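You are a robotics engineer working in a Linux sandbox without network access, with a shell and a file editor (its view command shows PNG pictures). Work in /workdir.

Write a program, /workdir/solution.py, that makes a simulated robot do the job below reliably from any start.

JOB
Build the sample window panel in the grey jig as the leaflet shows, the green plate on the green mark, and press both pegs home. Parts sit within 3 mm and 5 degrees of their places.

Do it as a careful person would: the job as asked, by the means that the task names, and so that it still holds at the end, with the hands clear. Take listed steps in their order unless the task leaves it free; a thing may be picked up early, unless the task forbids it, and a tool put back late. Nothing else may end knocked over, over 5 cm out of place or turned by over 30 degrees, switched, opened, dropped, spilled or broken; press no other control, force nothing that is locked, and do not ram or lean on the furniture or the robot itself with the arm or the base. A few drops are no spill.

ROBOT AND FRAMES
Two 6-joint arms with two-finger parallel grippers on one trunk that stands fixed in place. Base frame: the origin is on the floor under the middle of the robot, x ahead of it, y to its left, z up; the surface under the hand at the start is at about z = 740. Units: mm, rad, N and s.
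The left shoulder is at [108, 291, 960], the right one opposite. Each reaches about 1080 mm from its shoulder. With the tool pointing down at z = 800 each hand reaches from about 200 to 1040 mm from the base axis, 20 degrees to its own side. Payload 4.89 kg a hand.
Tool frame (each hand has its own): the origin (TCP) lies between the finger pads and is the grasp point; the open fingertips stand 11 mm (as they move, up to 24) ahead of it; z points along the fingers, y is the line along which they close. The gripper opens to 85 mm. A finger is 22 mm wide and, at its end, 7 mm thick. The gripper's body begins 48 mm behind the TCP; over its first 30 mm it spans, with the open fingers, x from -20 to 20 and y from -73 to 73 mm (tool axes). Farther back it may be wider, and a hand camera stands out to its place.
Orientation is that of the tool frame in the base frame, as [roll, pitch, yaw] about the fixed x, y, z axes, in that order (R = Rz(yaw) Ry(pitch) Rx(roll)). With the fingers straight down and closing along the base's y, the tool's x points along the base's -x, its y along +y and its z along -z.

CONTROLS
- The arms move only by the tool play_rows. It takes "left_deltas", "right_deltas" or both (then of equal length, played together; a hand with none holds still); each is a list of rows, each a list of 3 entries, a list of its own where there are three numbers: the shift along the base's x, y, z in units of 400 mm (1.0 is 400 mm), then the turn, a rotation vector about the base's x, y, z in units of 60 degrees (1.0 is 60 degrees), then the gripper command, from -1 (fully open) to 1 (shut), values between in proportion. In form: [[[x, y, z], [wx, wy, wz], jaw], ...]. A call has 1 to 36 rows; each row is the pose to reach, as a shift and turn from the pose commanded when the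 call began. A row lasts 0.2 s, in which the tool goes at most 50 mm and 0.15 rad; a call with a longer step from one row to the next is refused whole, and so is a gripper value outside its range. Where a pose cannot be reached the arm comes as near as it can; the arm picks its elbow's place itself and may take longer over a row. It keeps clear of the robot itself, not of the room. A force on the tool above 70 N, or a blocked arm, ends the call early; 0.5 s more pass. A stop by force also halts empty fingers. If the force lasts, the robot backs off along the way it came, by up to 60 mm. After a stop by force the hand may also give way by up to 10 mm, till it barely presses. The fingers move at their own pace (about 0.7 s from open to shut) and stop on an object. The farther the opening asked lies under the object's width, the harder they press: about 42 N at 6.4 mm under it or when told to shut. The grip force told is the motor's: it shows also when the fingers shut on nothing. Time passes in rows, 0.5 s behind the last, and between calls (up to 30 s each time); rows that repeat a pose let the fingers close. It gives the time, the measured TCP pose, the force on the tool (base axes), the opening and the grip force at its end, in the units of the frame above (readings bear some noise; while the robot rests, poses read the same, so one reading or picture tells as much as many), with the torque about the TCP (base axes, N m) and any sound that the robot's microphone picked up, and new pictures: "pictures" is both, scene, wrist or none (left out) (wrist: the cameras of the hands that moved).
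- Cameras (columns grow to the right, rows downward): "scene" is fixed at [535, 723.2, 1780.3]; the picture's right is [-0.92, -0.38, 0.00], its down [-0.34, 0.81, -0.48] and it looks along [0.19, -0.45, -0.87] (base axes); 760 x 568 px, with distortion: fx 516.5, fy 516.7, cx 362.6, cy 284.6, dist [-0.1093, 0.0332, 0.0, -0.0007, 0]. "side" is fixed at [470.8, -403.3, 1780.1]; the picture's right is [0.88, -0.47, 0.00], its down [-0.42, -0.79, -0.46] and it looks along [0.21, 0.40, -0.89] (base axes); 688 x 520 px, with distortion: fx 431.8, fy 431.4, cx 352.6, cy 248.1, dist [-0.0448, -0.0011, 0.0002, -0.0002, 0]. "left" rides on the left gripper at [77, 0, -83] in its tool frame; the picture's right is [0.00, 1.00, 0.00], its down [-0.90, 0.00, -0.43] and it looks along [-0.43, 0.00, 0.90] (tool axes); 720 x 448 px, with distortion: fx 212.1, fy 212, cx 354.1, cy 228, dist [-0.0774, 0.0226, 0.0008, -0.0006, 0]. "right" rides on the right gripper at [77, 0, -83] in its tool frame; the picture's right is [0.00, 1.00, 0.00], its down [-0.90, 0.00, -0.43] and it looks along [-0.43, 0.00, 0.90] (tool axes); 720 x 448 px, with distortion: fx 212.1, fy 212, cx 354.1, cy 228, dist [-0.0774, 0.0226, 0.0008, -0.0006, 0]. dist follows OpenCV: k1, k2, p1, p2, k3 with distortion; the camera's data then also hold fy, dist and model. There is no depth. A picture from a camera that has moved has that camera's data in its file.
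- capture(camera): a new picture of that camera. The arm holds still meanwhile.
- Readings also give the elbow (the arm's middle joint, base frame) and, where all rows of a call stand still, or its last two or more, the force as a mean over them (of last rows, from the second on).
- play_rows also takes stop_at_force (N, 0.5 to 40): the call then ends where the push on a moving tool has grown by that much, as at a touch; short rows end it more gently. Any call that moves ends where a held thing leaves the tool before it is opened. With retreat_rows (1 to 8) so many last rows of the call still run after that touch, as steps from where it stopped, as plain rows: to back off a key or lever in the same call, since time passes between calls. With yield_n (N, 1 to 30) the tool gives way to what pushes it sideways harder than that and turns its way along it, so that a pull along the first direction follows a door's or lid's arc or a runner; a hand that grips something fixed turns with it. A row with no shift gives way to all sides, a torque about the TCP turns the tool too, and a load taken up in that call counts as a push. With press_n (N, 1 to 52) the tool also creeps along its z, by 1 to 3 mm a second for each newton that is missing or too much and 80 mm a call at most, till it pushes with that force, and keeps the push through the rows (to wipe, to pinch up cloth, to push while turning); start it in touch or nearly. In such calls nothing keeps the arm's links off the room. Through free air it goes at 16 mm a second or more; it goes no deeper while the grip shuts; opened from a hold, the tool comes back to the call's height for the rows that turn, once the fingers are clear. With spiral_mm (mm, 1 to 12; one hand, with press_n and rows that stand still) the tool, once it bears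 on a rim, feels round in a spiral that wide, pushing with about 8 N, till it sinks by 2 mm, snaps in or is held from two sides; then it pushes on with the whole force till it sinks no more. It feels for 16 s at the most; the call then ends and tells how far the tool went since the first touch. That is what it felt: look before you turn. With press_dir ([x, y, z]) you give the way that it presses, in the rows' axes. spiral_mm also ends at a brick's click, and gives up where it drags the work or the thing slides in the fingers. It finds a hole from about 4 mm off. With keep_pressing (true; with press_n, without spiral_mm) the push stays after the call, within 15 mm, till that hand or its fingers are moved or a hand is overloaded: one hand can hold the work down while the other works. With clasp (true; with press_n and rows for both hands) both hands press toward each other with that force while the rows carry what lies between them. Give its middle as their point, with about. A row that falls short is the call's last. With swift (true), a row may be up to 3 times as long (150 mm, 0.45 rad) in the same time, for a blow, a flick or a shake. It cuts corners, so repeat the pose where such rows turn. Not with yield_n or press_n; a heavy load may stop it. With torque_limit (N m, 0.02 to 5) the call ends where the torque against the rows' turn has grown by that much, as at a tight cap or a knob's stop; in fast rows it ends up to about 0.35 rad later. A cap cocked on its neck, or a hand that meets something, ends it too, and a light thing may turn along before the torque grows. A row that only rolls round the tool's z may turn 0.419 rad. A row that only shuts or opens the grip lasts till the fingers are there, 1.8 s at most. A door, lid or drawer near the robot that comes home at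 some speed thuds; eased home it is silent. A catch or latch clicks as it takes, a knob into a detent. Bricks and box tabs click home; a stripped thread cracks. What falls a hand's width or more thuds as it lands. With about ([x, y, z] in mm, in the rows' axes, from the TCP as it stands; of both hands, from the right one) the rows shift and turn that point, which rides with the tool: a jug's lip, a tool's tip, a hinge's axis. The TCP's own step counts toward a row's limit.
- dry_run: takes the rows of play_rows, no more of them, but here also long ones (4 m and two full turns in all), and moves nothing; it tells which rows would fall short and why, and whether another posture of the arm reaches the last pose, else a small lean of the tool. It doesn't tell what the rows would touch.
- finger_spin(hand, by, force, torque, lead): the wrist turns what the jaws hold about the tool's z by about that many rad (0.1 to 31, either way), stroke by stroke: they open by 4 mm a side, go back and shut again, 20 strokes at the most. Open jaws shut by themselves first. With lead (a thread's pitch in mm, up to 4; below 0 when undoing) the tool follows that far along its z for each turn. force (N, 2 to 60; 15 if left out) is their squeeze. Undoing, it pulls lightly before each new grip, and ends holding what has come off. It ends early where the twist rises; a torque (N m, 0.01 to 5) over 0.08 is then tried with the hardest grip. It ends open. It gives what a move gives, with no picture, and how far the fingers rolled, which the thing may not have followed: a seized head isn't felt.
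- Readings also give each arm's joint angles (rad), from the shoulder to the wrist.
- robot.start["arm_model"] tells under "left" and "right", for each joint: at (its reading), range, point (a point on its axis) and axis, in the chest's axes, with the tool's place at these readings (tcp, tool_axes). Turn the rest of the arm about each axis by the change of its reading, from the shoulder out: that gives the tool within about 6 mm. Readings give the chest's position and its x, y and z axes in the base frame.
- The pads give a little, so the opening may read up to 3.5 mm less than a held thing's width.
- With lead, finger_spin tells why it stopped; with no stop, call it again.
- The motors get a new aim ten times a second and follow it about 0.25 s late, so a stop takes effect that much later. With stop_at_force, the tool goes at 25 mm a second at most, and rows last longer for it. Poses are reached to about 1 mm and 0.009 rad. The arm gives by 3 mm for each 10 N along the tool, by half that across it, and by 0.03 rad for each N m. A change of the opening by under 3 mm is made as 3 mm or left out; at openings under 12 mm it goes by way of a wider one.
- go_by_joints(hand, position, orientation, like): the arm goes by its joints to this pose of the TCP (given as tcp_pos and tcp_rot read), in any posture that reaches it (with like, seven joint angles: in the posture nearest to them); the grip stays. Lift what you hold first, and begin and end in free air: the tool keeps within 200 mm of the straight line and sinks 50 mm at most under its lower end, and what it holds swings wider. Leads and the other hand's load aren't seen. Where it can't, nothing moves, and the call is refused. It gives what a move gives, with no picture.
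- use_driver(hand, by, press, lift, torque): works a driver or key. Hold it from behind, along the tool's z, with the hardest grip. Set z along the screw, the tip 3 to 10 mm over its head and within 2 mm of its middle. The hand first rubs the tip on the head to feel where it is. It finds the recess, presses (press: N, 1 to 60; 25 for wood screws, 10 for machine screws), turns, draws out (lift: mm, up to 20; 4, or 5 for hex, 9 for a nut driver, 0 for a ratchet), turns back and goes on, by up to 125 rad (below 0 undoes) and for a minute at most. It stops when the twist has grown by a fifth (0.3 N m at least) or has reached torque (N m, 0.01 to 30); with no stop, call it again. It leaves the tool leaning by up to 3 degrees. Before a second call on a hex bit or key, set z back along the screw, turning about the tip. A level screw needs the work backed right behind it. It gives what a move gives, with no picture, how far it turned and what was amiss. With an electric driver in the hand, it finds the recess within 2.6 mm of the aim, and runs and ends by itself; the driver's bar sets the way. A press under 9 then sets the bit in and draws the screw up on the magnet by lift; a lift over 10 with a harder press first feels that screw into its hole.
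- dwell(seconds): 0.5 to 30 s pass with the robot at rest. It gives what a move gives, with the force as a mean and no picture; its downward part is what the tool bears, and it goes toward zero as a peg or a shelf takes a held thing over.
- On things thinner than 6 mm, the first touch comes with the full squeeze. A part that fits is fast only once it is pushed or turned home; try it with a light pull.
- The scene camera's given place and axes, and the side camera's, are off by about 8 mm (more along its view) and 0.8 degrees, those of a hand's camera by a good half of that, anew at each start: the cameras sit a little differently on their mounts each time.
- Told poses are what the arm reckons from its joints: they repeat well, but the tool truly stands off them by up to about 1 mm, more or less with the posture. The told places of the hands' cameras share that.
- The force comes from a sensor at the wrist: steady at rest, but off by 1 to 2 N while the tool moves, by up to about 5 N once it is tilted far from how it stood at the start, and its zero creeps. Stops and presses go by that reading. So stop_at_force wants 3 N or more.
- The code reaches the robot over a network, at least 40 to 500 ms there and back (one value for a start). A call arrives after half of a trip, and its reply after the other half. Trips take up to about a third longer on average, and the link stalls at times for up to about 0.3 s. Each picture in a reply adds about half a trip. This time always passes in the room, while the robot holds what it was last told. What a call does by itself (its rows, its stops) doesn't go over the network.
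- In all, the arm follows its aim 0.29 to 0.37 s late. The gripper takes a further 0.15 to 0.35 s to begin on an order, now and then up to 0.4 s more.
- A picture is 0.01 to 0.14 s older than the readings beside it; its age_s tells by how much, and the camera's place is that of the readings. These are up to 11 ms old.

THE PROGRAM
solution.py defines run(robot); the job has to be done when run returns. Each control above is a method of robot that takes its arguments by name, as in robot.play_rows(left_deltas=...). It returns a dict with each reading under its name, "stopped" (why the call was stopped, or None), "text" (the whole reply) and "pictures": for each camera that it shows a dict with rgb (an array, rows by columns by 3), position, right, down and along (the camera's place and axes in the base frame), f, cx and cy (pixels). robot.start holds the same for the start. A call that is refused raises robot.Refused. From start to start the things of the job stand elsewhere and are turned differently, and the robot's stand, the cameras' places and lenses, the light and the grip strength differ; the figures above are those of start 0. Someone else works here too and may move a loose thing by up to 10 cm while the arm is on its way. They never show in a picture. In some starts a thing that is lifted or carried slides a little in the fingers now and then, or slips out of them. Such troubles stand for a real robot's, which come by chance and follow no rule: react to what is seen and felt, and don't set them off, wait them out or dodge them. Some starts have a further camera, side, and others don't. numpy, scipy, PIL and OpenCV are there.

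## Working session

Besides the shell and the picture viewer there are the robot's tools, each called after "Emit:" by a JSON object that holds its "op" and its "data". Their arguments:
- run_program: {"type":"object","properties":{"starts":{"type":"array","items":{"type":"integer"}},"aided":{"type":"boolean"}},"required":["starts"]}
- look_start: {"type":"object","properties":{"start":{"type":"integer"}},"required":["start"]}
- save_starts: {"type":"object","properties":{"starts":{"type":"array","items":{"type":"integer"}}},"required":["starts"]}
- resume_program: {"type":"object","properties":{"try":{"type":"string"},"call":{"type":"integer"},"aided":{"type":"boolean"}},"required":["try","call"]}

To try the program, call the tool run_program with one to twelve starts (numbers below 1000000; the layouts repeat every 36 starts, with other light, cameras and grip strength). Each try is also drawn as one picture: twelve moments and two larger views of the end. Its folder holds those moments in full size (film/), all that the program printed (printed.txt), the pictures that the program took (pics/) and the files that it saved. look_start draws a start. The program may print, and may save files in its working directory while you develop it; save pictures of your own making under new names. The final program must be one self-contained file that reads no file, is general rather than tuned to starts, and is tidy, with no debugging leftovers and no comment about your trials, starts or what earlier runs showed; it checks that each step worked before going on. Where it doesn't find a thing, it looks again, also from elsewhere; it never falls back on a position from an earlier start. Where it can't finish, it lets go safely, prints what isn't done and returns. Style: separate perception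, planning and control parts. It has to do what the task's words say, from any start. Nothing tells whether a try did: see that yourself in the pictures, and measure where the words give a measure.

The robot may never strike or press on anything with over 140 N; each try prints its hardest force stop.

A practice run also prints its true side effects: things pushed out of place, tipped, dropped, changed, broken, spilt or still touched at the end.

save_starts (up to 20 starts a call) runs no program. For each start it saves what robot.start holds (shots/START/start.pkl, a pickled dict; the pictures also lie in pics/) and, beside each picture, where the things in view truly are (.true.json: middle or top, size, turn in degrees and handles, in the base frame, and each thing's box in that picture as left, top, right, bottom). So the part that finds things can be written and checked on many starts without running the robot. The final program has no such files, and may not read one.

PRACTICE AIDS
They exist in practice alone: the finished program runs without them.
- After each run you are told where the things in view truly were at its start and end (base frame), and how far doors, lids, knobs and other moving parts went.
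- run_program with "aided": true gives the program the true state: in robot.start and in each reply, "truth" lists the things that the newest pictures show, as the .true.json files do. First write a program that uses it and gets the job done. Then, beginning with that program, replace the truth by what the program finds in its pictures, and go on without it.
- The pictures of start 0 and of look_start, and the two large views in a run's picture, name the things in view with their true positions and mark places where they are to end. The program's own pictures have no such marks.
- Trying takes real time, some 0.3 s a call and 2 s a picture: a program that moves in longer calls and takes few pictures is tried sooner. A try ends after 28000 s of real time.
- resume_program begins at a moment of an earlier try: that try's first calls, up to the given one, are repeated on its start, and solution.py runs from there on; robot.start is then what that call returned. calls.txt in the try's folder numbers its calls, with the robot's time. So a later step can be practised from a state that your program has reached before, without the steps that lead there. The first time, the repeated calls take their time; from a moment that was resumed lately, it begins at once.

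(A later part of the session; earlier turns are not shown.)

```bash
cd /workdir; cat src/d_search.py src/e_scene.py src/f_kinematics.py
```

```text
# ======================================================================================
# Perception: searching the bench
# ======================================================================================

JIG_GREY = np.array([0.945, 1.0, 1.055])


def colours_at(view, points):
    """Balanced colours that a view shows at a two-dimensional array of points; NaN where it shows none."""
    pixels = view.project(points)
    colours = view.colours(pixels) * view.mount.balance
    colours[~view.shows(pixels) | (unit(view.eye - points)[..., 2] < 0.5)] = np.nan
    return colours


def patch(body, x, y, z, count=7):
    """A grid of points on a body."""
    return apply(body.T, grid(np.linspace(*x, count), np.linspace(*y, count), [z]))[None]


def median_colour(views, points):
    colours = np.concatenate([colours_at(view, points).reshape(-1, 3) for view in views])
    colours = colours[np.isfinite(colours[:, 0])]
    return np.median(colours, axis=0) if len(colours) else np.zeros(3)


def balance_colours(mount, views, jig):
    grey = median_colour(views, patch(jig, (-90, 90), (-110, 110), 0))
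    mount.balance = (mount.balance * JIG_GREY * grey.mean() / grey).astype(np.float32)


def hues(colours):
    """How warm and how green colours are."""
    red, green, blue = np.moveaxis(colours, -1, 0)
    total = red + green + blue + 10
    return (red - blue) / total, (green - red) / total


def material_of(colour):
    warm, green = hues(colour)
    if green > 0.025:
        return "green" if warm > 0.02 else "paint"
    if warm > 0.15 and green < -0.07:
        return "brown"
    return "pine" if warm > 0.015 else "other"


def woodiness(colours):
    """Brightness, dimmed where the colour is too cool for wood or cork."""
    return colours.max(-1) * np.clip((hues(colours)[0] + 0.02) / 0.04, 0.3, 1)


def greenness(colours):
    return 600 * np.clip(hues(colours)[1], 0, 0.3)


class PlaneMap:
    """What all views agree on in a level plane: each cell holds the lowest value that any of them shows."""

    def __init__(self, views, z, area, feature, known=(), cell=2.5):
        self.corner, self.cell, self.z = np.array([area[0][0], area[1][0]]), cell, z
        xs, ys = np.arange(*area[0], cell), np.arange(*area[1], cell)
        points = np.stack(np.broadcast_arrays(xs[:, None], ys[None, :], z), -1)
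        self.values = np.full(points.shape[:2], np.nan, np.float32)
        for view in views:
            self.values = np.fmin(self.values, feature(colours_at(view, points)))
        for body in known:
            inside = box_distance(body.shape.boxes, apply(inv(body.T), points.reshape(-1, 3))) < 3
            self.values[inside.reshape(self.values.shape)] = 0

    def search(self, inside, outside, spacing, most, turn_step=rad(3)):
        """Poses at which all inside strips are high and all outside strips low, best first.

        Strips are (x range, y range) in the frame of the thing sought, which may be turned by half a turn.
        """
        strips = [grid(*[np.linspace(*span, int(np.clip(np.ptp(span) / 8, 2, 8))) for span in strip])
                  for strip in inside + outside]
        starts, sizes = np.cumsum([0] + [len(s) for s in strips[:-1]]), np.array([len(s) for s in strips])
        samples = np.concatenate(strips)
        border = int(norm(samples, axis=1).max() / self.cell) + 2
        seen = np.pad(np.isfinite(self.values), border).astype(np.float32)
        values = np.pad(np.nan_to_num(self.values), border).astype(np.float32)
        solid = norm(samples[:starts[len(inside)]], axis=1).min() < 30
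        likely = cv2.blur(values, (5, 5)) > 45 if solid else np.pad(np.ones(self.values.shape, bool), border)
        rows, columns = np.nonzero(likely & (seen > 0))
        if not solid:
            rows, columns = (v[(rows % 2 == 0) & (columns % 2 == 0)] for v in (rows, columns))
        centres = rows * values.shape[1] + columns
        best, best_yaw = np.zeros(len(centres)), np.zeros(len(centres))
        for yaw in np.arange(0, np.pi, turn_step):
            offsets = np.rint(samples @ expm(Z * yaw)[:2, :2].T / self.cell).astype(int) @ [values.shape[1], 1]
            cells = centres[:, None] + offsets
            counts = np.add.reduceat(seen.ravel()[cells], starts, axis=1)
            means = np.add.reduceat(values.ravel()[cells], starts, axis=1) / np.maximum(counts, 1)
            high, low = means[:, :len(inside)], means[:, len(inside):]
            score = 0.7 * (high.min(1) - low.max(1)) + 0.3 * (high.mean(1) - low.mean(1))
            score = score / (high.mean(1) + 40) * ((counts / sizes).min(1) > 0.3)
            best, best_yaw = np.maximum(best, score), np.where(score > best, yaw, best_yaw)
        places = (np.c_[rows, columns] - border) * self.cell + self.corner
        found = []
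        while len(found) < most and len(best) and best.max() > 0.08:
            i = best.argmax()
            found.append(flat_pose(*places[i], self.z, best_yaw[i]))
            best[norm(places - places[i], axis=1) < spacing] = 0
        return found

    def rectangles(self, length, width, most):
        """Poses of bright rectangles of this size."""
        x, y = length / 2, width / 2
        cuts = np.linspace(-x + 5, x - 5, 5)
        inside = [((a, b), (-y + 9, y - 9)) for a, b in zip(cuts, cuts[1:])]
        inside += [((-x + 5, x - 5), (s * (y - 6), s * (y - 4))) for s in (-1, 1)]
        inside += [((s * (x - 8), s * (x - 4)), (-y + 6, y - 6)) for s in (-1, 1)]
        outside = [((-x, x), (s * (y + 4), s * (y + 8))) for s in (-1, 1)]
        outside += [((s * (x + 4), s * (x + 9)), (-y + 4, y - 4)) for s in (-1, 1)]
        return self.search(inside, outside, 30, most)

    def boards(self, most):
        inside = [((s * 70, s * 172), (-92, 92)) for s in (-1, 1)] + [((-60, 60), (s * 68, s * 93)) for s in (-1, 1)]
        outside = [((-170, 170), (s * 106, s * 112)) for s in (-1, 1)]
        outside += [((s * 186, s * 192), (-90, 90)) for s in (-1, 1)] + [((-48, 48), (-54, 54))]
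        return self.search(inside, outside, 40, most)


def find_jig(views, floor_z):
    """The jig as these views show it, or None."""
    plane = PlaneMap(views, floor_z, ((300, 1150), (-500, 700)), greenness)
    best, best_share = None, 0.45
    for mark in plane.rectangles(200, 37, 3):
        for yaw in (0, np.pi):
            jig = Body(JIG, mark @ flat_pose(0, 0, 0, yaw) @ pose((0, -PLATE_AT, 0)))
            share = fit_pose(jig, views, [20, 20, 20, 0.02, 0.02, 0.1], (12, 8, 5, 3, 2))
            if share > best_share and len(visible_edges(jig, views[-1])[0]) > 150:
                best, best_share = jig, share
    return best


def calibrate(mount, views, jig):
    """Fits a hand camera's mount and the jig's pose to views of the jig from several sides."""
    share = fit_pose(jig, views, [10, 10, 10, 1e-4, 1e-4, 0.05], (14, 10, 6, 4, 2, 2), mount=mount)
    balance_colours(mount, views, jig)
    return share


# ======================================================================================
# Perception: what is known of the bench
# ======================================================================================

Kind = namedtuple("Kind", "name shape material count")
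SOLE = Kind("sole plate", PLATE, "green", 1)
HEAD = Kind("head plate", PLATE, "pine", 1)
STUDS = Kind("stud", STUD, "pine", 2)
TRIMMERS = Kind("trimmer", TRIMMER, "pine", 2)
BLOCKS = Kind("insulation block", BLOCK, "brown", 2)
SHEATHING = Kind("board", BOARD, "pine", 1)

HALF_TURN = flat_pose(0, 0, 0, np.pi)
CRISP_EDGES = ("top", "hole", "rim", "label", "mark")  # those that no shadow blurs
BATTEN_HEIGHT = 32.0


class Part(Body):
    def __init__(self, kind, T):
        super().__init__(kind.shape, T)
        self.kind, self.seated = kind, False

    @property
    def centre(self):
        return self.T[:3, 3]


def nearest_views(views, body, count=4):
    """The views that show most of a body, and largest."""
    def worth(view):
        shown = len(visible_edges(body, view, tags=CRISP_EDGES)[0])
        return shown * max(unit(view.eye - body.T[:3, 3])[2], 0) / norm(view.eye - body.T[:3, 3])
    return sorted(views, key=worth, reverse=True)[:count]


class Scene:
    def __init__(self, jig):
        self.jig, self.parts = jig, []

    @property
    def table_z(self):
        return self.jig.T[2, 3] - JIG_THICKNESS

    @property
    def bodies(self):
        return [self.jig] + self.parts

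    @property
    def bench(self):
        """The x and y ranges in which parts may lie."""
        x, y = self.jig.T[:2, 3]
        return (x - 380, x + 470), (y - 700, y + 700)

    def seated(self, *kinds):
        return [part for part in self.parts if part.seated and (part.kind in kinds or not kinds)]

    def loose(self, kind):
        return [part for part in self.parts if part.kind is kind and not part.seated]

    def missing(self, kind):
        return kind.count - sum(part.kind is kind for part in self.parts)

    def discover(self, kind, views, area=None):
        """Adds those parts of a kind that the views show and that are not known yet."""
        height = kind.shape.size[2]
        top = self.table_z + height + (BATTEN_HEIGHT if kind is SHEATHING else 0)
        plane = PlaneMap(views, top, area or self.bench, woodiness, self.parts)
        guesses = plane.boards(2) if kind is SHEATHING else plane.rectangles(*kind.shape.size[:2], 5)
        for guess in guesses:
            part = Part(kind, guess @ pose((0, 0, -height / 2)))
            if not self.missing(kind) or any(norm(part.centre - other.centre) < 35 for other in self.parts):
                continue
            near = nearest_views(views, part)
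            if self.refit(part, near, 6) and self.material(part, near) == kind.material:
                self.parts.append(part)

    @staticmethod
    def material(part, views):
        x, _, z = part.shape.size / 2
        return material_of(median_colour(views, patch(part, (0.4 * x, 0.8 * x), (-8, 8), z)))

    def refit(self, part, views, reach=8):
        """Fits a part that rests on the bench, either way round. Tells whether the views show it there."""
        others = [body for body in self.bodies if body is not part]
        fits = []
        for turn in (np.eye(4), HALF_TURN) if part.shape in (PLATE, STUD) else (np.eye(4),):
            trial = Body(part.shape, part.T @ turn)
            share = fit_pose(trial, views, [10, 10, 1.0, 0.003, 0.003, 0.1], (reach, reach / 2, 3, 2), others, CRISP_EDGES)
            fits.append((share, trial.T))
        share, T = max(fits, key=lambda fit: fit[0])
        if share > 0.62:
            part.T = T
        return share > 0.62

    @staticmethod
    def refit_held(part, view, pads):
        """Fits a part between the pads, where it may have slid or swung. Tells whether the view shows it."""
        def fitted(T):
            trial = Body(part.shape, T)
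            share = fit_pose(trial, [view], [3, 1, 2, 0.003, 0.04, 0.006], (4, 3, 2, 2), tags=CRISP_EDGES)
            return share, trial.T

        share, T = fitted(part.T)
        if share < 0.96:
            x, z, swing = grid(np.arange(-21, 22, 1.5), np.arange(-12, 17, 4), np.arange(-0.64, 0.65, 0.04)).T
            poses = pads @ pose(np.c_[x, 0 * x, z], expm(Y * swing[:, None])) @ inv(pads) @ part.T
            samples = part.shape.samples[np.isin(part.shape.tags, CRISP_EDGES)]
            support = EdgeMap(view, 5).support(samples, poses)
            scores = np.nansum(support, 1) / (np.isfinite(support).sum(1) + 10)
            other_share, other = max(map(fitted, best_apart(poses, scores, part.shape, 6, 4)), key=lambda fit: fit[0])
            if other_share > share + 0.03:
                share, T = other_share, other
        if share >= 0.7:
            part.T = T
        return share >= 0.7

    def refit_seated(self, part, views):
        """Measures a part that has been put into the jig. Tells whether the views show it there."""
        before = part.T
        share = fit_pose(part, views, [3, 3, 3, 0.004, 0.03, 0.02], (6, 3, 2, 2), self.bodies, CRISP_EDGES)
        if share < 0.6:
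            part.T = before
        return share >= 0.6


# ======================================================================================
# Planning: reach, paths, grasps
# ======================================================================================

class Kinematics:
    """Closed-form reach of one arm, from the model that the robot tells."""

    def __init__(self, model, chest):
        points, axes, tcp = np.array(model["point"]), np.array(model["axis"]), np.array(model["tcp"])
        pitch_axis, pointing = axes[1], np.array(model["tool_axes"])[2]

        def in_arm_plane(vector):
            return norm(vector - pitch_axis * (vector @ pitch_axis))

        self.mirror = np.array([1, np.sign(points[0, 1]), 1])
        self.base = points[0] + chest
        self.hand = (tcp - points[5]) @ pointing
        wrist = tcp - self.hand * pointing
        self.upper, self.fore = in_arm_plane(points[3] - points[1]), in_arm_plane(points[4] - points[3])
        self.link, self.sideways = in_arm_plane(wrist - points[4]), abs((wrist - points[0]) @ pitch_axis)
        self.roll_limit = model["range"][6][1]

    def solve(self, T):
        """The arm's heading, the last joint's angle, the reach to spare and the wrist link's direction."""
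        pointing, tool_x = T[:3, 2] * self.mirror, T[:3, 0] * self.mirror
        wrist = (T[:3, 3] - self.base) * self.mirror - self.hand * pointing
        radius = np.sqrt(max(wrist[0] ** 2 + wrist[1] ** 2 - self.sideways ** 2, 1.0))
        heading = np.arctan2(wrist[1], wrist[0]) + np.arctan2(self.sideways, radius)
        outward = np.array([np.cos(heading), np.sin(heading), 0])
        pitch = np.arctan2(-pointing[2], pointing @ outward)
        link = outward * np.sin(pitch) + Z * np.cos(pitch)
        stretch = np.hypot(radius - self.link * np.sin(pitch), wrist[2] - self.link * np.cos(pitch))
        roll = np.arctan2(np.cross(link, tool_x) @ pointing, -link @ tool_x)
        return heading, roll, min(self.upper + self.fore - stretch, stretch - 250, radius - 280), link * self.mirror

    def wrist_spheres(self, T):
        """Centres and radii of spheres that fill the wrist at a tool pose."""
        heading, _, _, link = self.solve(T)
        sideways = np.array([-np.sin(heading), np.cos(heading), 0]) * self.mirror
        wrist = T[:3, 3] - self.hand * T[:3, 2]
        centres = [wrist + T[:3, 2] * s for s in (90, 45, 0, -25)] + [wrist - link * self.link / 2]
        centres += [wrist - link * self.link + sideways * s for s in (0, 45, 90, 135)] + [wrist - link * (self.link + 25)]
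        return np.array(centres), 44.0

    def reaches(self, T, spare=6.0):
        _, roll, left_over, _ = self.solve(T)
        return left_over >= spare and abs(roll) < self.roll_limit - 0.08

    def coordinates(self, T):
        """Position, lean and a yaw that is continuous over the last joint's range."""
        lean = turn_between(-Z, T[:3, 2])
        heading, roll, _, _ = self.solve(T)
        about = self.mirror[1] * (roll + heading)
        return np.r_[T[:3, 3], lean[:2], about + wrap(yaw_of(expm(-lean) @ T[:3, :3] @ DOWN) - about)]

    def line(self, start, goal, shift=45.0, turn=0.14, ease=True):
        """Tool poses from start to goal, at most shift and turn apart."""
        a, b = self.coordinates(start), self.coordinates(goal)
        span = b - a
        rows = max(norm(span[:3]) / shift, (norm(span[3:5]) + abs(span[5])) / turn)
        count = max(1, int(np.ceil(rows + (2 if ease and rows > 1 else 0))))
        paces = np.minimum(np.minimum(np.arange(1, count + 1), np.arange(count, 0, -1)) / 3, 1) if ease else np.ones(count)
        steps = a + span * (np.cumsum(paces) / paces.sum())[:, None]
        return [pose(c[:3], expm([c[3], c[4], 0]) @ expm(Z * c[5]) @ DOWN) for c in steps]


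def tool_pose(position, yaw=0.0, pitch=0.0, roll=0.0):
    """The tool pointing down, turned by yaw; a positive pitch leans its tip away from its camera."""
    return pose(position, expm(Z * yaw) @ expm(-Y * pitch) @ expm(X * roll) @ DOWN)
```

```bash
cd /workdir; cat src/g_planning.py src/m_control.py
```

```text
def clearance(scene, points, radii=0.0, without=None, enough=30.0):
    """How far spheres stay from the table and from all on it, but for one part."""
    radii = np.broadcast_to(radii, len(points))
    least = min(enough, (points[:, 2] - radii).min() - scene.table_z)
    middle = points.mean(0)
    spread = (norm(points - middle, axis=1) + radii).max()
    for body in scene.bodies + [Body(LEAFLET, scene.jig.T)]:
        to_body = inv(body.T)
        if body is without or box_distance(body.shape.hull, apply(to_body, [middle]))[0] > spread + least:
            continue
        local = apply(to_body, points)
        near = box_distance(body.shape.hull, local) - radii < least
        if near.any():
            least = min(least, (box_distance(body.shape.boxes, local[near]) - radii[near]).min())
    return least


def arm_clearance(scene, arm, tool, opening, without=None):
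    """How far the hand and the wrist stay from everything but one part."""
    hand = clearance(scene, apply(tool, hand_bulk(round(opening))), without=without)
    return min(hand, clearance(scene, *arm.kinematics.wrist_spheres(tool)) - 8)


def part_clearance(scene, part, T):
    return clearance(scene, apply(T, part.shape.bulk), without=part)


def within_reach(arm, tool, spare=10.0):
    """The pose itself, or the nearest one toward the arm's base that it reaches."""
    inward = unit((arm.kinematics.base - tool[:3, 3]) * [1, 1, 0])
    for distance in np.arange(0, 400, 5.0):
        if arm.kinematics.solve(shifted(tool, inward * distance))[2] >= spare:
            return shifted(tool, inward * distance)
    return tool


def plan_route(scene, arm, goal):
    """Rows that take the hand, with what it holds, to a pose without touching anything; None if there are none."""
    start, held = arm.aim, arm.held

    def room(tool):
        hand = arm_clearance(scene, arm, tool, arm.opening, held)
        return min(hand, part_clearance(scene, held, tool @ arm.hold)) if held else hand

    def waypoint(tool, z, pull):
        inward = unit((arm.kinematics.base - tool[:3, 3]) * [1, 1, 0])
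        return within_reach(arm, shifted(tool, Z * (z - tool[2, 3]) + inward * pull))

    need = min(20.0, room(start) - 1, room(goal) - 1)
    top = max(start[2, 3], goal[2, 3])
    detours = [[]] + [[waypoint(start, top + lift, pull), waypoint(goal, top + lift, pull)]
                      for lift, pull in ((0, 0), (30, 0), (30, 70), (90, 0), (90, 160), (170, 250))]
    for detour in detours:
        stops = [start] + detour + [goal]
        rows = [T for a, b in zip(stops, stops[1:]) if norm(difference(a, b)) > 1e-6 for T in arm.kinematics.line(a, b)]
        if all(arm.kinematics.solve(T)[2] > 0 and room(T) >= need for T in rows):
            return rows
    return None


Grasp = namedtuple("Grasp", "tool width opening cost")  # tool: its pose in the part's frame
Move = namedtuple("Move", "arm part grasp goal cost final")
LIFT = 85.0  # how far a part is raised to clear its neighbours


def grasps_of(part, fetching):
    """Ways to hold a part, best first. Those for fetching it need not be fit for seating it."""
    length, width, height = part.shape.size
    if part.kind is SHEATHING:
        sites, depths, pitches = [(0, side * 80.75, 0) for side in (-1, 1)], {7.5: 0}, (0, 10)
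        width = 38.5
    else:
        sites = [(s, 0, abs(s) / 14) for s in (0, -18, 18, -36, 36)]
        depths, pitches = {28.0: 0, 16.0: 2.5}, (0, 8, 16, 24)
        if part.kind is BLOCKS and not fetching:
            sites, depths, pitches = sites[:3], {11.0: 0}, (0, 8)
    leans = [(sign * pitch, 0) for pitch in pitches for sign in (1, -1)][1:]
    if fetching and part.kind is not SHEATHING:
        leans += [(pitch, roll) for pitch in (0, -20, 20, -35, 35) for roll in (-8, 8, -15, 15, -22, 22)]
    grasps = []
    for (x, y, site_cost), depth, (pitch, roll), yaw, gap in itertools.product(sites, depths, leans, (0, np.pi), (5, 3)):
        tool = tool_pose((x, y, height / 2 - depth), yaw, rad(pitch), rad(roll)) @ pose((0, 0, -finger_tip(width)))
        opening = (width + 2 * gap) / np.cos(rad(roll)) + 1.5 * depth * np.sin(rad(abs(roll)))
        cost = site_cost + depths[depth] + abs(pitch) / 6 + abs(roll) / 2.5 + (gap < 5)
        grasps.append(Grasp(tool, width, opening, cost))
    return sorted(grasps, key=lambda grasp: grasp.cost)


def hold_of(grasp, tool=None):
    """The part's pose in the tool frame once the pads have squared it up; tool is where they truly shut on it."""
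    held = inv(grasp.tool if tool is None else tool)
    across = held[:3, :3].T[np.abs(held[1, :3]).argmax()]
    site = apply(held @ grasp.tool, Z * finger_tip(grasp.width))
    return nudged(pose(site), np.r_[0, -site[1], 0, turn_between(across, Y * np.sign(across[1]))]) @ pose(-site) @ held


def can_work_at(scene, arm, part, tool, opening):
    """Whether the hand can come down to a pose, open that wide, and rise from it again."""
    above = shifted(tool, Z * LIFT)
    if not (arm.kinematics.reaches(tool, 8) and arm.kinematics.reaches(above, 4)):
        return False
    return all(arm_clearance(scene, arm, T, opening, part) > 1.5 for T in (tool, shifted(tool, Z * 25), above))


def plan_direct(scene, arms, part, goals, fetching=False, start=None):
    """The best single move of a part to one of the goal poses, or None."""
    start = part.T if start is None else start
    for grasp in grasps_of(part, fetching):
        hold, options = hold_of(grasp), []
        for arm, goal in itertools.product(arms, goals):
            pick, place = start @ grasp.tool, goal @ inv(hold)
            if arm.kinematics.reaches(pick) and arm.kinematics.reaches(place):
                turn = abs(arm.kinematics.solve(pick)[1] - arm.kinematics.solve(place)[1])
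                options.append((turn + norm(place[:3, 3] - arm.kinematics.base) / 300, arm, goal, pick, place))
        for _, arm, goal, pick, place in sorted(options, key=lambda option: option[0]):
            raised = shifted(pick @ hold, Z * LIFT)
            release = shifted(place, Z * release_height(part) * (not fetching))
            if (can_work_at(scene, arm, part, pick, grasp.opening) and part_clearance(scene, part, raised) > 3
                    and can_work_at(scene, arm, part, release, grasp.width + 8)):
                return Move(arm, part, grasp, goal, grasp.cost, not fetching)
    return None


def release_height(part):
    """How far above its seat a part is let go: the fingers do not fit into a bay beside its block."""
    return 16.0 if part.kind is BLOCKS else 0.0


def staging_places(scene, part):
    """Free places on the table in front of the jig, where both arms reach a part."""
    height = part.shape.size[2] / 2 - JIG_THICKNESS
    for y, yaw in itertools.product((0, 110, -110), (90, -90, 60, -60, 120, -120)):
        T = scene.jig.T @ flat_pose(-235, y, height, rad(yaw))
        around = apply(T, part.shape.bulk[part.shape.bulk[:, 2] > 0] * [1, 1, 0.5])
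        if clearance(scene, around, without=part) > 25:
            yield T


def plan_move(scene, arms, part, goals):
    """The next move of a part toward one of its goals: straight there, or first to a better place."""
    direct = plan_direct(scene, arms, part, goals)
    if (direct and direct.cost < 5) or part.kind is SHEATHING:
        return direct
    best = direct
    for place in itertools.islice(staging_places(scene, part), 6):
        onward = plan_direct(scene, arms, part, goals, start=place)
        fetch = onward and plan_direct(scene, arms, part, [place], fetching=True)
        if fetch and (not best or fetch.cost + onward.cost + 4 < best.cost):
            best = fetch._replace(cost=fetch.cost + onward.cost + 4)
    return best


def seats_of(scene, kind):
    """The poses in which a next part of this kind belongs, from the measured parts that take it."""
    def spanning(a, b):
        """The pose midway between two points, its x axis from the first to the second."""
        return flat_pose(*(a + b)[:2] / 2, kind.shape.size[2] / 2, np.arctan2(*(b - a)[1::-1]))

    def notch(part, distance, axis, side):
        """The middle of the floor of that notch of a seated part which lies on the given side."""
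        floors = [(end * distance, TIMBER_WIDTH / 2 - NOTCH_DEPTH, 0) for end in (-1, 1)]
        return max(apply(inv(scene.jig.T) @ part.T, floors), key=lambda point: point[axis] * side)

    def in_order(parts, axis):
        return sorted(parts, key=lambda part: (inv(scene.jig.T) @ part.T)[axis, 3])

    if kind in (SOLE, HEAD):
        seats = [flat_pose(0, 0, 0, np.pi * (kind is SOLE)) @ pose((0, -PLATE_AT, TIMBER_HEIGHT / 2))]
    elif kind is STUDS:
        plates = in_order(scene.seated(SOLE, HEAD), 1)
        seats = [spanning(*[notch(plate, STUD_AT, 0, side) for plate in plates][::side]) for side in (1, -1)]
    elif kind is TRIMMERS:
        studs = in_order(scene.seated(STUDS), 0)
        seats = [spanning(*[notch(stud, TRIMMER_AT, 1, side) for stud in studs]) for side in (1, -1)]
    elif kind is BLOCKS:
        frame = [(inv(scene.jig.T) @ part.T)[:3, 3] for part in scene.seated(SOLE, HEAD, TRIMMERS)]
        x = np.mean([(inv(scene.jig.T) @ stud.T)[0, 3] for stud in scene.seated(STUDS)])
        seats = [flat_pose(x, np.mean([p[1] for p in frame if p[1] * side > 0]), kind.shape.size[2] / 2) for side in (1, -1)]
    else:
        holes = [(inv(scene.jig.T) @ plate.T)[:3, 3] for plate in scene.seated(SOLE, HEAD)]
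        seats = [shifted(spanning(*holes), Z * TIMBER_HEIGHT)]
    seats = [scene.jig.T @ seat for seat in seats]
    seats = [seat for seat in seats if all(norm(seat[:3, 3] - part.centre) > 30 for part in scene.seated(kind))]
    return seats if kind.shape in (PLATE, STUD) else seats + [seat @ HALF_TURN for seat in seats]


class Entry:
    """Poses of a part that is cocked over a close seat, so that the bottom corner toward a given point leads."""

    def __init__(self, part, seat, toward):
        self.seat, self.length = seat, part.shape.size[0]
        self.rim = POCKET_DEPTH if part.shape is PLATE else TIMBER_HEIGHT
        self.signs = np.where(apply(inv(seat), toward)[:2] < 0, -1, 1)
        self.corner = part.shape.size / 2 * [*self.signs, -1]
        self.outward = (seat[:3, :2] * self.signs).T

    def pose(self, along, across, depth, rise=0.0, roll=0.0):
        """The corner lies that far outward of its place and under the rim; the other end is raised by rise."""
        turn = expm([-self.signs[1] * roll, self.signs[0] * rise / self.length, 0])
        return self.seat @ pose(self.corner + [*self.signs * [along, across], self.rim - depth], turn) @ pose(-self.corner)


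def straight(start, end, count=3, rest=3):
    """Poses in even steps from start to end, and some more in which the arm comes to rest."""
    return [nudged(start, difference(end, start) * min(i / count, 1)) for i in range(1, count + rest + 1)]


def rocking(start, end, length, sway=1.7, stride=1.3):
    """Poses that walk a part down a close fit from start to end.

    An end that rubs on its wall catches there. So the part is leaned against each end wall in turn,
    and only its free end is lowered.
    """
    step = difference(end, start)
    strokes = int(np.ceil(max(norm(step[:3]) / stride, 2)))
    rows, tilt = [start], 0.0
    for i in range(strokes):
        side = (-1) ** i
        rows += straight(rows[-1], nudged(start, step * i / strokes) @ on_foot(side * sway, tilt), 2, 0)
        tilt = -side * stride / length
        rows += straight(rows[-1], nudged(start, step * (i + 1) / strokes) @ on_foot(side * sway, tilt), 1, 1)
    return rows[1:] + straight(rows[-1], end, 2, 2)


def on_foot(shift, tilt):
    """A lengthwise shift of a part's underside, and a tilt about it."""
    return pose((shift, 0, -TIMBER_HEIGHT / 2), expm(Y * tilt)) @ pose(Z * TIMBER_HEIGHT / 2)


def swaying(start, end, length, sway=2.0):
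    step = difference(end, start)
    strokes = int(np.ceil(max(norm(step[:3]) / 0.8, 2)))
    turns = [start] + [nudged(start, step * i / strokes) @ pose(X * sway * (-1) ** i) for i in range(1, strokes + 1)] + [end]
    return [T for a, b in zip(turns, turns[1:]) for T in straight(a, b, 2, 1)] + [end] * 2


def plain(start, end, length):
    return straight(start, end, int(norm(difference(end, start)[:3]) / 2) + 1)


WALK = [rocking]
# ======================================================================================
# Control: one arm with its gripper and camera
# ======================================================================================

COMPLIANCE = np.array([0.15, 0.15, 0.3])  # mm for each N, in the tool's axes


class Trouble(Exception):
    """A step did not work out."""


class Link:
    """The robot and its newest readings."""

    def __init__(self, robot):
        self.robot, self.readings = robot, dict(robot.start)

    def call(self, name, **arguments):
        try:
            reply = getattr(self.robot, name)(**arguments)
        except self.robot.Refused as refusal:
            raise Trouble(f"{name} was refused: {refusal}") from refusal
        self.readings.update(reply)
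        return reply


class Arm:
    """Rows count from the commanded pose, which is not told: aim keeps track of it."""

    def __init__(self, link, side):
        self.link, self.side = link, side
        self.kinematics = Kinematics(link.readings["arm_model"][side], np.array(link.readings["chest position"]))
        self.mount = Mount()
        self.jaw = 1 - 2 * min(self.opening, 85.0) / 85
        self.aim, self.landings = self.tool, 1
        self.free_force = self.force
        self.held, self.hold = None, None  # the part in the fingers, and its pose in the tool frame

    def reading(self, name):
        return self.link.readings[f"{self.side}_{name}"]

    @property
    def told_tool(self):
        return pose(self.reading("tcp_pos"), Rotation.from_euler("xyz", self.reading("tcp_rot")).as_matrix())

    @property
    def tool(self):
        return self.mount.arm_error @ self.told_tool

    def set_error(self, error):
        """Takes on how the poses that this arm tells are off."""
        self.aim = error @ inv(self.mount.arm_error) @ self.aim
        self.mount.arm_error = error

    @property
    def opening(self):
        return float(self.reading("grip_width"))

    @property
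    def force(self):
        return np.array(self.reading("contact_force"))

    @property
    def push(self):
        """The force that has come up since the last move through free air."""
        return self.force - self.free_force

    def play(self, poses, **options):
        """Plays tool poses as rows. Tells why the robot stopped early, if it did."""
        stopped = None
        while poses and not stopped:
            turns = [norm(difference(T, self.aim)[3:]) for T in poses[:36]]
            count = next((i + 1 for i, turn in enumerate(turns) if turn > 2.8), len(turns))
            steps = [difference(T, self.aim) for T in poses[:count]]
            rows = [[(s[:3] / 400).tolist(), (s[3:] / rad(60)).tolist(), float(self.jaw)] for s in steps]
            stopped = self.link.call("play_rows", **{f"{self.side}_deltas": rows}, **options)["stopped"]
            self.aim, poses = poses[count - 1], poses[count:]
        axes = self.tool[:3, :3]
        unloaded = shifted(self.tool, -axes @ (COMPLIANCE * (self.push @ axes)))
        if stopped or "press_n" in options or norm(difference(unloaded, self.aim)[:3]) > 4:
            self.aim, self.landings = unloaded, 1
        if self.held:
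            self.held.T = self.tool @ self.hold
        return stopped

    def follow(self, poses):
        """Plays rows through free air. Each landing there tells a little more of the commanded pose."""
        stopped = self.play(poses)
        if stopped:
            raise Trouble(f"the {self.side} arm was stopped: {stopped}")
        self.free_force = self.force
        self.landings = min(self.landings + 1, 8)
        self.aim = nudged(self.aim, difference(self.tool, self.aim) / self.landings)

    def move(self, goal, shift=45.0):
        self.follow(self.kinematics.line(self.aim, goal, shift))

    def feel(self, goal, force, step=5.0):
        """Goes toward a pose till the push grows by force. Tells whether it met something."""
        return bool(self.play(self.kinematics.line(self.aim, goal, step, ease=False), stop_at_force=force))

    def ask_opening(self, width):
        """Sets the opening that the next rows carry."""
        self.jaw = float(np.clip(1 - 2 * width / 85, -1, 1))

    def set_opening(self, width):
        self.ask_opening(width)
        self.play([self.aim])

    def look(self):
        picture = self.link.call("capture", camera=self.side)["pictures"][self.side]
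        fingers_hide = self.held is None or self.held.shape is BOARD
        return View(picture, self.mount, self.told_tool, gripper_boxes(self.opening)[:None if fingers_hide else 2])
```

```bash
cd /workdir; cat src/n_skills.py src/z_job.py; cat tmp/devlog.py; cat tmp/t12.py
```

```text
# ======================================================================================
# Control: skills
# ======================================================================================

GIVE = 0.8  # mm for each N by which the foot of a held part yields


class Snag(Trouble):
    """A held part did not go into its seat."""


class Skills:
    def __init__(self, robot):
        self.link = Link(robot)
        self.left, self.right = self.arms = Arm(self.link, "left"), Arm(self.link, "right")
        self.scene = None

    def parking(self, arm):
        return tool_pose(np.array([420, 540, 1050]) * arm.kinematics.mirror)

    def park(self, arm):
        if norm(arm.aim[:3, 3] - self.parking(arm)[:3, 3]) > 20:
            self.go(arm, self.parking(arm))

    def go(self, arm, goal):
        rows = plan_route(self.scene, arm, goal) if self.scene else arm.kinematics.line(arm.aim, goal)
        if rows is None:
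            raise Trouble(f"the {arm.side} arm has no free way")
        if rows:
            arm.follow(rows)

    def travel(self, arm, goal):
        """Takes one hand to a pose, with the other out of its way."""
        self.park(self.right if arm is self.left else self.left)
        self.go(arm, goal)

    def look_from(self, arm, tool):
        self.travel(arm, within_reach(arm, tool))
        return arm.look()

    def check_place(self, part, view):
        """Updates a loose part and its neighbours from a view, in which it has to be where it was."""
        if not self.scene.refit(part, [view]):
            raise Trouble(f"the {part.kind.name} is not where it was")
        for other in self.scene.parts:
            if other is not part and not other.seated and norm(other.centre - part.centre) < 200:
                self.scene.refit(other, [view], 5)

    def pick(self, move):
        """Takes a part from under the hand and lifts it."""
        arm, part, grasp = move.arm, move.part, move.grasp
        tool = part.T @ grasp.tool
        rise = part.centre[2] + part.shape.size[2] / 2 + 12 - apply(tool, Z * finger_tip(grasp.width))[2]
        arm.ask_opening(grasp.opening)
        arm.move(shifted(tool, Z * rise))
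        self.check_place(part, arm.look())
        tool = part.T @ grasp.tool
        if norm(difference(shifted(tool, Z * rise), arm.aim)[:3]) > 2:
            arm.move(shifted(tool, Z * rise))
        if arm.feel(tool, 8):
            raise Trouble(f"the fingers met something at the {part.kind.name}")
        arm.set_opening(0)
        if not -5 < arm.opening - grasp.width < 2.5:
            arm.set_opening(grasp.opening)
            raise Trouble(f"the fingers did not close on the {part.kind.name}")
        log("   gripped", arm.opening, arm.reading("gripper_force"), arm.push)
        arm.held, arm.hold = part, hold_of(grasp, inv(part.T) @ arm.tool)
        arm.move(shifted(arm.aim, Z * LIFT), 30)

    def release(self, arm, width):
        arm.held = None
        arm.set_opening(width)
        arm.move(shifted(arm.aim, Z * LIFT), 30)

    def set_down(self, move):
        arm = move.arm
        tool = move.goal @ inv(arm.hold)
        self.travel(arm, shifted(tool, Z * LIFT))
        arm.move(shifted(tool, Z * 18))
        arm.feel(shifted(tool, -Z * 10), 5, 2.5)
        self.release(arm, move.grasp.width + 12)

    def check_hold(self, arm):
        """Measures how the held part sits in the fingers; gives the angle by which it has turned there."""
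        before = arm.hold
        if not self.scene.refit_held(arm.held, arm.look(), arm.tool @ pose(Z * 9)):
            raise Trouble(f"the {arm.held.kind.name} is not seen in the fingers")
        change = difference(inv(arm.tool) @ arm.held.T, before)
        if (np.abs(change) > [1.3, 2, 2, 1, 0.015, 1]).any():
            arm.hold = inv(arm.tool) @ arm.held.T
        arm.held.T = arm.tool @ arm.hold
        return abs(change[4])

    def guide(self, arm, poses, force=25):
        """Takes the held part through these poses. Tells whether it was stopped."""
        return bool(arm.play([T @ inv(arm.hold) for T in poses], stop_at_force=force))

    def slide(self, arm, start, way, force):
        """Slides the held part from a pose till it bears on a wall. Tells how far it was sent and where it first touched."""
        for sent in np.arange(1.2, 8, 1.2):
            self.guide(arm, straight(arm.aim @ arm.hold, shifted(start, way * sent)))
            log("      slide", sent, tool_error(arm, self._seat @ inv(arm.hold), None), "F", arm.push @ self._seat[:3, :3])
            if -arm.push @ way > force:
                return sent, sent + arm.push @ way * GIVE
        raise Snag(f"the {arm.held.kind.name} met no wall")

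    def enter(self, arm, entry):
        """Starts the held part into its seat corner first, the way one does it by hand. Gives the seat as it was felt.

        The corner dips in well clear of the walls and is slid against the end wall. The other end follows and
        feels for its own wall; then both are slid against the side walls, and the part is righted.
        """
        self._seat = entry.seat
        lengthwise, sideways = entry.outward
        depth, rise, roll = 4.2, 9.0, rad(12)
        arm.move(entry.pose(-2.5, -3.3, -8, rise, roll) @ inv(arm.hold), 20)
        arm.follow([arm.aim] * 2)
        self.guide(arm, straight(arm.aim @ arm.hold, entry.pose(-2.5, -3.3, depth, rise, roll), 5, 1))
        sent, first = self.slide(arm, entry.pose(0, -3.3, depth, rise, roll), lengthwise, 1.8)
        self.guide(arm, straight(arm.aim @ arm.hold, entry.pose(sent, -3.3, depth, 0, roll), 4, 1))
        _, play = self.slide(arm, entry.pose(first, -3.3, depth, 0, roll), -lengthwise, 1.8)
        along = first - play / 2
        _, across = self.slide(arm, entry.pose(along, -1, depth, 0, roll), sideways, 1.6)
        across -= 1
        self.guide(arm, straight(arm.aim @ arm.hold, entry.pose(along, across + 1.7, depth), 5, 2))
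        h = arm.hold; self.check_hold(arm); arm.hold = h
        log("      righted", round(first, 1), round(play, 1), round(across, 1), tool_error(arm, self._seat @ inv(arm.hold), None), "F", arm.push @ self._seat[:3, :3])
        felt = shifted(entry.seat, lengthwise * along + sideways * (across + 0.3))
        self.guide(arm, straight(arm.aim @ arm.hold, shifted(felt, Z * (entry.rim - depth)), 1, 2))
        return felt

    def lower(self, arm, seat, heights):
        """Works the held part down to these heights over its seat, giving way to its side walls."""
        for height in heights:
            stopped = self.guide(arm, WALK[0](arm.aim @ arm.hold, shifted(seat, Z * height), arm.held.shape.size[0]), 20)
            log("      lowered", height, stopped, tool_error(arm, self._seat @ inv(arm.hold), None), "F", arm.push @ self._seat[:3, :3])
            if self.check_hold(arm) * arm.held.shape.size[0] / 2 > 4 or stopped:
                raise Snag(f"the {arm.held.kind.name} has caught")
            push = arm.push @ seat[:3, 1]
            seat = seat @ pose(Y * np.clip(push - np.clip(push, -0.8, 0.8), -2, 2) * GIVE)

    def seat(self, move):
        pass

    def best_move(self, parts):
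        moves = [plan_move(self.scene, self.arms, part, seats_of(self.scene, part.kind)) for part in parts]
        if not any(moves):
            raise Trouble(f"no hand can take the {parts[0].kind.name}")
        return min(filter(None, moves), key=lambda move: move.cost)

    def transfer(self, move):
        """Looks at a part from above, plans anew from what is seen, and carries the move out."""
        part = move.part
        for _ in range(3):
            arm = move.arm
            arm.ask_opening(85)
            self.check_place(part, self.look_from(arm, shifted(part.T @ move.grasp.tool, Z * LIFT)))
            move = self.best_move([part])
            if move.arm is arm:
                break
        log("move", part.kind.name, gdesc(move), show(part.T))
        above = shifted(part.T @ move.grasp.tool, Z * LIFT)
        if norm(difference(above, move.arm.aim) * [1, 1, 1, 99, 99, 99]) > 25:
            self.travel(move.arm, above)
        self.pick(move)
        if move.final:
            self.seat(move)
        else:
            self.set_down(move)

    def back_off(self):
        """Raises a hand that is low, after a step that failed."""
        for arm in self.arms:
            if arm.held and arm.opening < 6:
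                arm.held = None
            if not arm.held and arm.aim[2, 3] < self.scene.table_z + 170:
                arm.play(arm.kinematics.line(arm.aim, within_reach(arm, shifted(arm.aim, Z * 100), 2), 25))

    def search_near(self, kind, place):
        """Looks for a missing part from several sides of the place where it was last known."""
        arm = min(self.arms, key=lambda arm: norm(place - arm.kinematics.base))
        heading = np.arctan2(*(place - arm.kinematics.base)[1::-1])
        area = [(value - 260, value + 260) for value in place[:2]]
        arm.ask_opening(85)
        views = []
        for turn, height in ((0, 230), (1.3, 260), (-1.3, 260), (0, 330)):
            tool = tool_pose([*place[:2], self.scene.table_z + height], heading + turn)
            views.append(self.look_from(arm, shifted(tool, -40 * tool[:3, 0] * np.sign(abs(turn)))))
            if len(views) > 1:
                self.scene.discover(kind, views, area)
            if not self.scene.missing(kind):
                return


# ======================================================================================
# The job
# ======================================================================================

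FLOOR_GUESS = 740.0 + JIG_THICKNESS
# Tool poses as x, y, z, yaw, pitch, roll (mm, degrees): in the base frame, then from the jig's middle.
JIG_SEARCH = [(660, 90, 1030, 0, 12, 0), (700, 200, 1050, -90, 10, 0), (560, -60, 1080, 20, 15, 0)]
JIG_VIEWS = [(-20, 0, 200, 0, -20, 0), (20, 0, 230, 90, 0, 0), (170, 100, 260, 0, 0, -12), (20, 10, 230, -90, 0, 0)]
BENCH_VIEWS = {
    "left": [(-60, 370, 320, -90, 0, 0), (230, 400, 290, -90, 0, 12), (200, 400, 290, 0, 10, 0), (-90, 450, 320, 0, 0, 0)],
    "right": [(0, -470, 300, 90, 0, 0), (140, -520, 280, 0, 5, 0), (-80, -420, 300, 0, 0, 0)],
}
STEPS = [(SOLE, HEAD), (STUDS,), (TRIMMERS,), (BLOCKS,), (SHEATHING,)]


def listed_pose(entry, origin=np.eye(4)):
    return origin @ tool_pose(entry[:3], *rad(entry[3:]))


def mirrored(entry):
    x, y, z, yaw, pitch, roll = entry
    return x, -y, z, -yaw, pitch, -roll


class Job(Skills):
    def survey(self):
        """Finds the jig, fits both hand cameras to it, and finds the parts."""
        views, jig = [], None
        for entry in JIG_SEARCH:
            views.append(self.look_from(self.left, listed_pose(entry)))
            jig = find_jig(views[-1:], FLOOR_GUESS) or find_jig(views, FLOOR_GUESS)
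            if jig:
                break
        else:
            raise Trouble("the jig was not found")
        jig.T = flat_pose(*jig.T[:3, 3], yaw_of(jig.T))
        self.scene = Scene(jig)
        for arm in self.arms:
            entries = JIG_VIEWS if arm is self.left else [mirrored(entry) for entry in JIG_VIEWS]
            own = [self.look_from(arm, listed_pose(entry, jig.T)) for entry in entries]
            seen = jig if arm is self.left else Body(JIG, jig.T)
            if calibrate(arm.mount, own, seen) < 0.6:
                raise Trouble(f"the {arm.side} camera could not be fitted to the jig")
            arm.set_error(jig.T @ inv(seen.T))
            views += own + [self.look_from(arm, listed_pose(entry, jig.T)) for entry in BENCH_VIEWS[arm.side]]
        for kind in (SHEATHING, STUDS, SOLE, HEAD, TRIMMERS, BLOCKS):
            self.scene.discover(kind, views)
        for part in self.scene.parts:
            self.scene.refit(part, nearest_views(views, part), 4)

    def do_step(self, kinds):
        """Seats all parts of these kinds, looking for a part anew whenever its move fails."""
        for _ in range(10):
            parts = [part for kind in kinds for part in self.scene.loose(kind)]
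            if not parts:
                return
            move = self.best_move(parts)
            try:
                self.transfer(move)
            except Trouble as trouble:
                print("Trying again:", trouble)
                self.back_off()
                self.scene.parts.remove(move.part)
                self.search_near(move.part.kind, move.part.centre)
                if self.scene.missing(move.part.kind):
                    raise Trouble(f"the {move.part.kind.name} was not found again") from trouble

    def build(self):
        self.survey()
        for kinds in STEPS:
            self.do_step(kinds)


def run(robot):
    job = Job(robot)
    try:
        job.build()
    except Trouble as trouble:
        print("Not done:", trouble)


# ---- development only ----
import time as _time, pickle as _pickle
np.set_printoptions(precision=1, suppress=True, linewidth=170)
_state = {"calls": 0, "job": None}
def log(*a):
    with open("log.txt", "a") as f: print("[%d]" % _state["calls"], *a, file=f)
def show(T): return np.r_[T[:3, 3], np.degrees(Rotation.from_matrix(T[:3, :3]).as_euler('xyz'))].round(2).tolist()
def tool_error(arm, tool, move):
    d = difference(arm.tool @ arm.hold, tool @ arm.hold); R = (tool @ arm.hold)[:3, :3]
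    return "off(part axes) %s mrad %s" % (d[:3] @ R, d[3:] @ R * 1000)
def gdesc(m):
    G = m.grasp.tool; z = G[:3, 2]; y = G[:3, 1]; tip = G[:3, 3] + z * finger_tip(m.grasp.width)
    return '%s%s c%.1f (s%.0f p%.0f r%.0f d%.0f)' % (m.arm.side[0].upper(), '' if m.final else '*', m.grasp.cost, tip[0], np.degrees(np.arcsin(z[0])), np.degrees(np.arcsin(y[2])), m.part.shape.size[2] / 2 - tip[2])
_call = Link.call
def _logged_call(self, name, **k):
    _state["calls"] += 1
    r = _call(self, name, **k)
    if r.get("stopped") and "stop_at_force" not in k: log("STOP", r["stopped"])
    return r
Link.call = _logged_call
_fit = fit_pose
def fit_pose(body, views, *a, **k):
    T0 = body.T; s = _fit(body, views, *a, **k); _state.setdefault("shares", []).append(round(s, 2)); return s
def _wrap(name):
    f = getattr(Scene, name)
    if isinstance(Scene.__dict__[name], staticmethod): f0 = f; f = lambda self, *a, **k: f0(*a, **k)
    def g(self, *a, **k):
        body = a[0] if isinstance(a[0], Body) else self.jig
        T0 = body.T; _state["shares"] = []; r = f(self, *a, **k); d = difference(body.T, T0); R = T0[:3, :3]
        if name != "refit" or len(a) < 3: log("   ", name, getattr(getattr(body, "kind", None), "name", ""), r, _state["shares"], d[:3] @ R, d[3:] @ R * 1000)
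        return r
    setattr(Scene, name, g)
for _n in ("refit", "refit_held", "refit_seated"): _wrap(_n)
_survey = Job.survey
def _logged_survey(self):
    _survey(self)
    log("right error", show(inv(self.scene.jig.T) @ self.right.mount.arm_error @ self.scene.jig.T), "mounts", show(self.left.mount.T), show(self.right.mount.T))
    log("jig", show(self.scene.jig.T), [(p.kind.name[:4], np.rint(p.centre[:2]).tolist(), round(np.degrees(yaw_of(p.T)))) for p in self.scene.parts])
Job.survey = _logged_survey
_look = Arm.look
def _logged_look(self):
    v = _look(self); job = _state["job"]
    if job is not None and job.scene is not None:
        _state.setdefault("looks", []).append(dict(call=_state["calls"], side=self.side, told=v.told, mount=(self.mount.T, self.mount.arm_error, self.mount.balance), opening=self.opening, jig=job.scene.jig.T, parts=[(p.kind.name, p.T, p.seated, p is self.held) for p in job.scene.parts]))
        _pickle.dump(_state["looks"], open("looks.pkl", "wb"))
    return v
Arm.look = _logged_look
_init = Skills.__init__
def _logged_init(self, robot):
    _init(self, robot); _state["job"] = self
Skills.__init__ = _logged_init
__name__='x'; exec(open('ov.py').read())
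class Grain:
    def __init__(self, part, view, pads):
        x,y,z=part.shape.size/2
        xs,ys=np.arange(-x,x,.6),np.arange(-y,y,.6)
        P=np.stack(np.broadcast_arrays(xs[:,None],ys[None,:],z),-1)
        inside=(box_distance(part.shape.boxes,(P-Z*3).reshape(-1,3))<=0.01).reshape(P.shape[:2])&view.shows(view.project(apply(part.T,P)))
        self.mask=cv2.erode(inside.astype(np.float32),np.ones((7,7)),borderValue=0); self.P=P
        self.ref=self.read(view,part.T)
        self.slopes=np.stack([(self.read(view,self.moved(part.T,pads,s))-self.read(view,self.moved(part.T,pads,-s)))/2 for s in np.diag([.4,.4,.004])],1)/[.4,.4,.004]
    def moved(self,T,pads,s): return pads@pose((s[0],0,s[1]),expm(Y*s[2]))@inv(pads)@T
    def read(self,view,T):
        c=np.log(view.colours(view.project(apply(T,self.P))).sum(-1)+20)
        sm=lambda s: cv2.GaussianBlur(c*self.mask,(0,0),s)/np.maximum(cv2.GaussianBlur(self.mask,(0,0),s),1e-3)
        d=(sm(1)-sm(4))[self.mask>0]; d=np.tanh(d/(2*d.std()))
        return (d-d.mean())/norm(d-d.mean())
    def follow(self,view,T,pads):
        for i in range(12):
            r=self.read(view,T); s=np.linalg.lstsq(self.slopes,self.ref-r,rcond=None)[0]
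            T=self.moved(T,pads,s)
        return self.read(view,T)@self.ref,T
def test(run,start,calls):
    L=[l for l in run_looks(run,start) if l['call'] in calls]; G=None; ims=[]
    for l in L:
        v=view_of(l); sc=scene_of(l); p=[p for p in sc.parts if p.held][0]; tool=v.mount.arm_error@v.told_tool; pads=tool@pose(Z*9)
        if G is None:
            sc.refit_held(p,v,pads); G=Grain(p,v,pads); h0=h=inv(tool)@p.T
        t=time.time(); n0=G.read(v,tool@h)@G.ref; n,T=G.follow(v,tool@h,pads); t=time.time()-t
        sc.refit_held(p,v,pads); n2,T2=G.follow(v,p.T,pads)
        f=lambda T:(difference(inv(tool)@T,h0)*[1,1,1,1e3,1e3,1e3])[[0,2,4]].round(1)
        print(l['call'],'ncc0 %.2f'%n0,'from prev %.2f'%n,f(T),' edges',f(p.T),'from edges %.2f'%n2,f(T2),'%.2fs'%t)
        h=inv(tool)@(T if n>n2 else T2)
        im=np.zeros(G.mask.shape); im[G.mask>0]=G.read(v,tool@h); ims.append(128+im*6000)
    montage(ims,len(ims),'a.png')
test('017',26,range(200)); test('013',4,range(200)); test('016',26,range(200))
```

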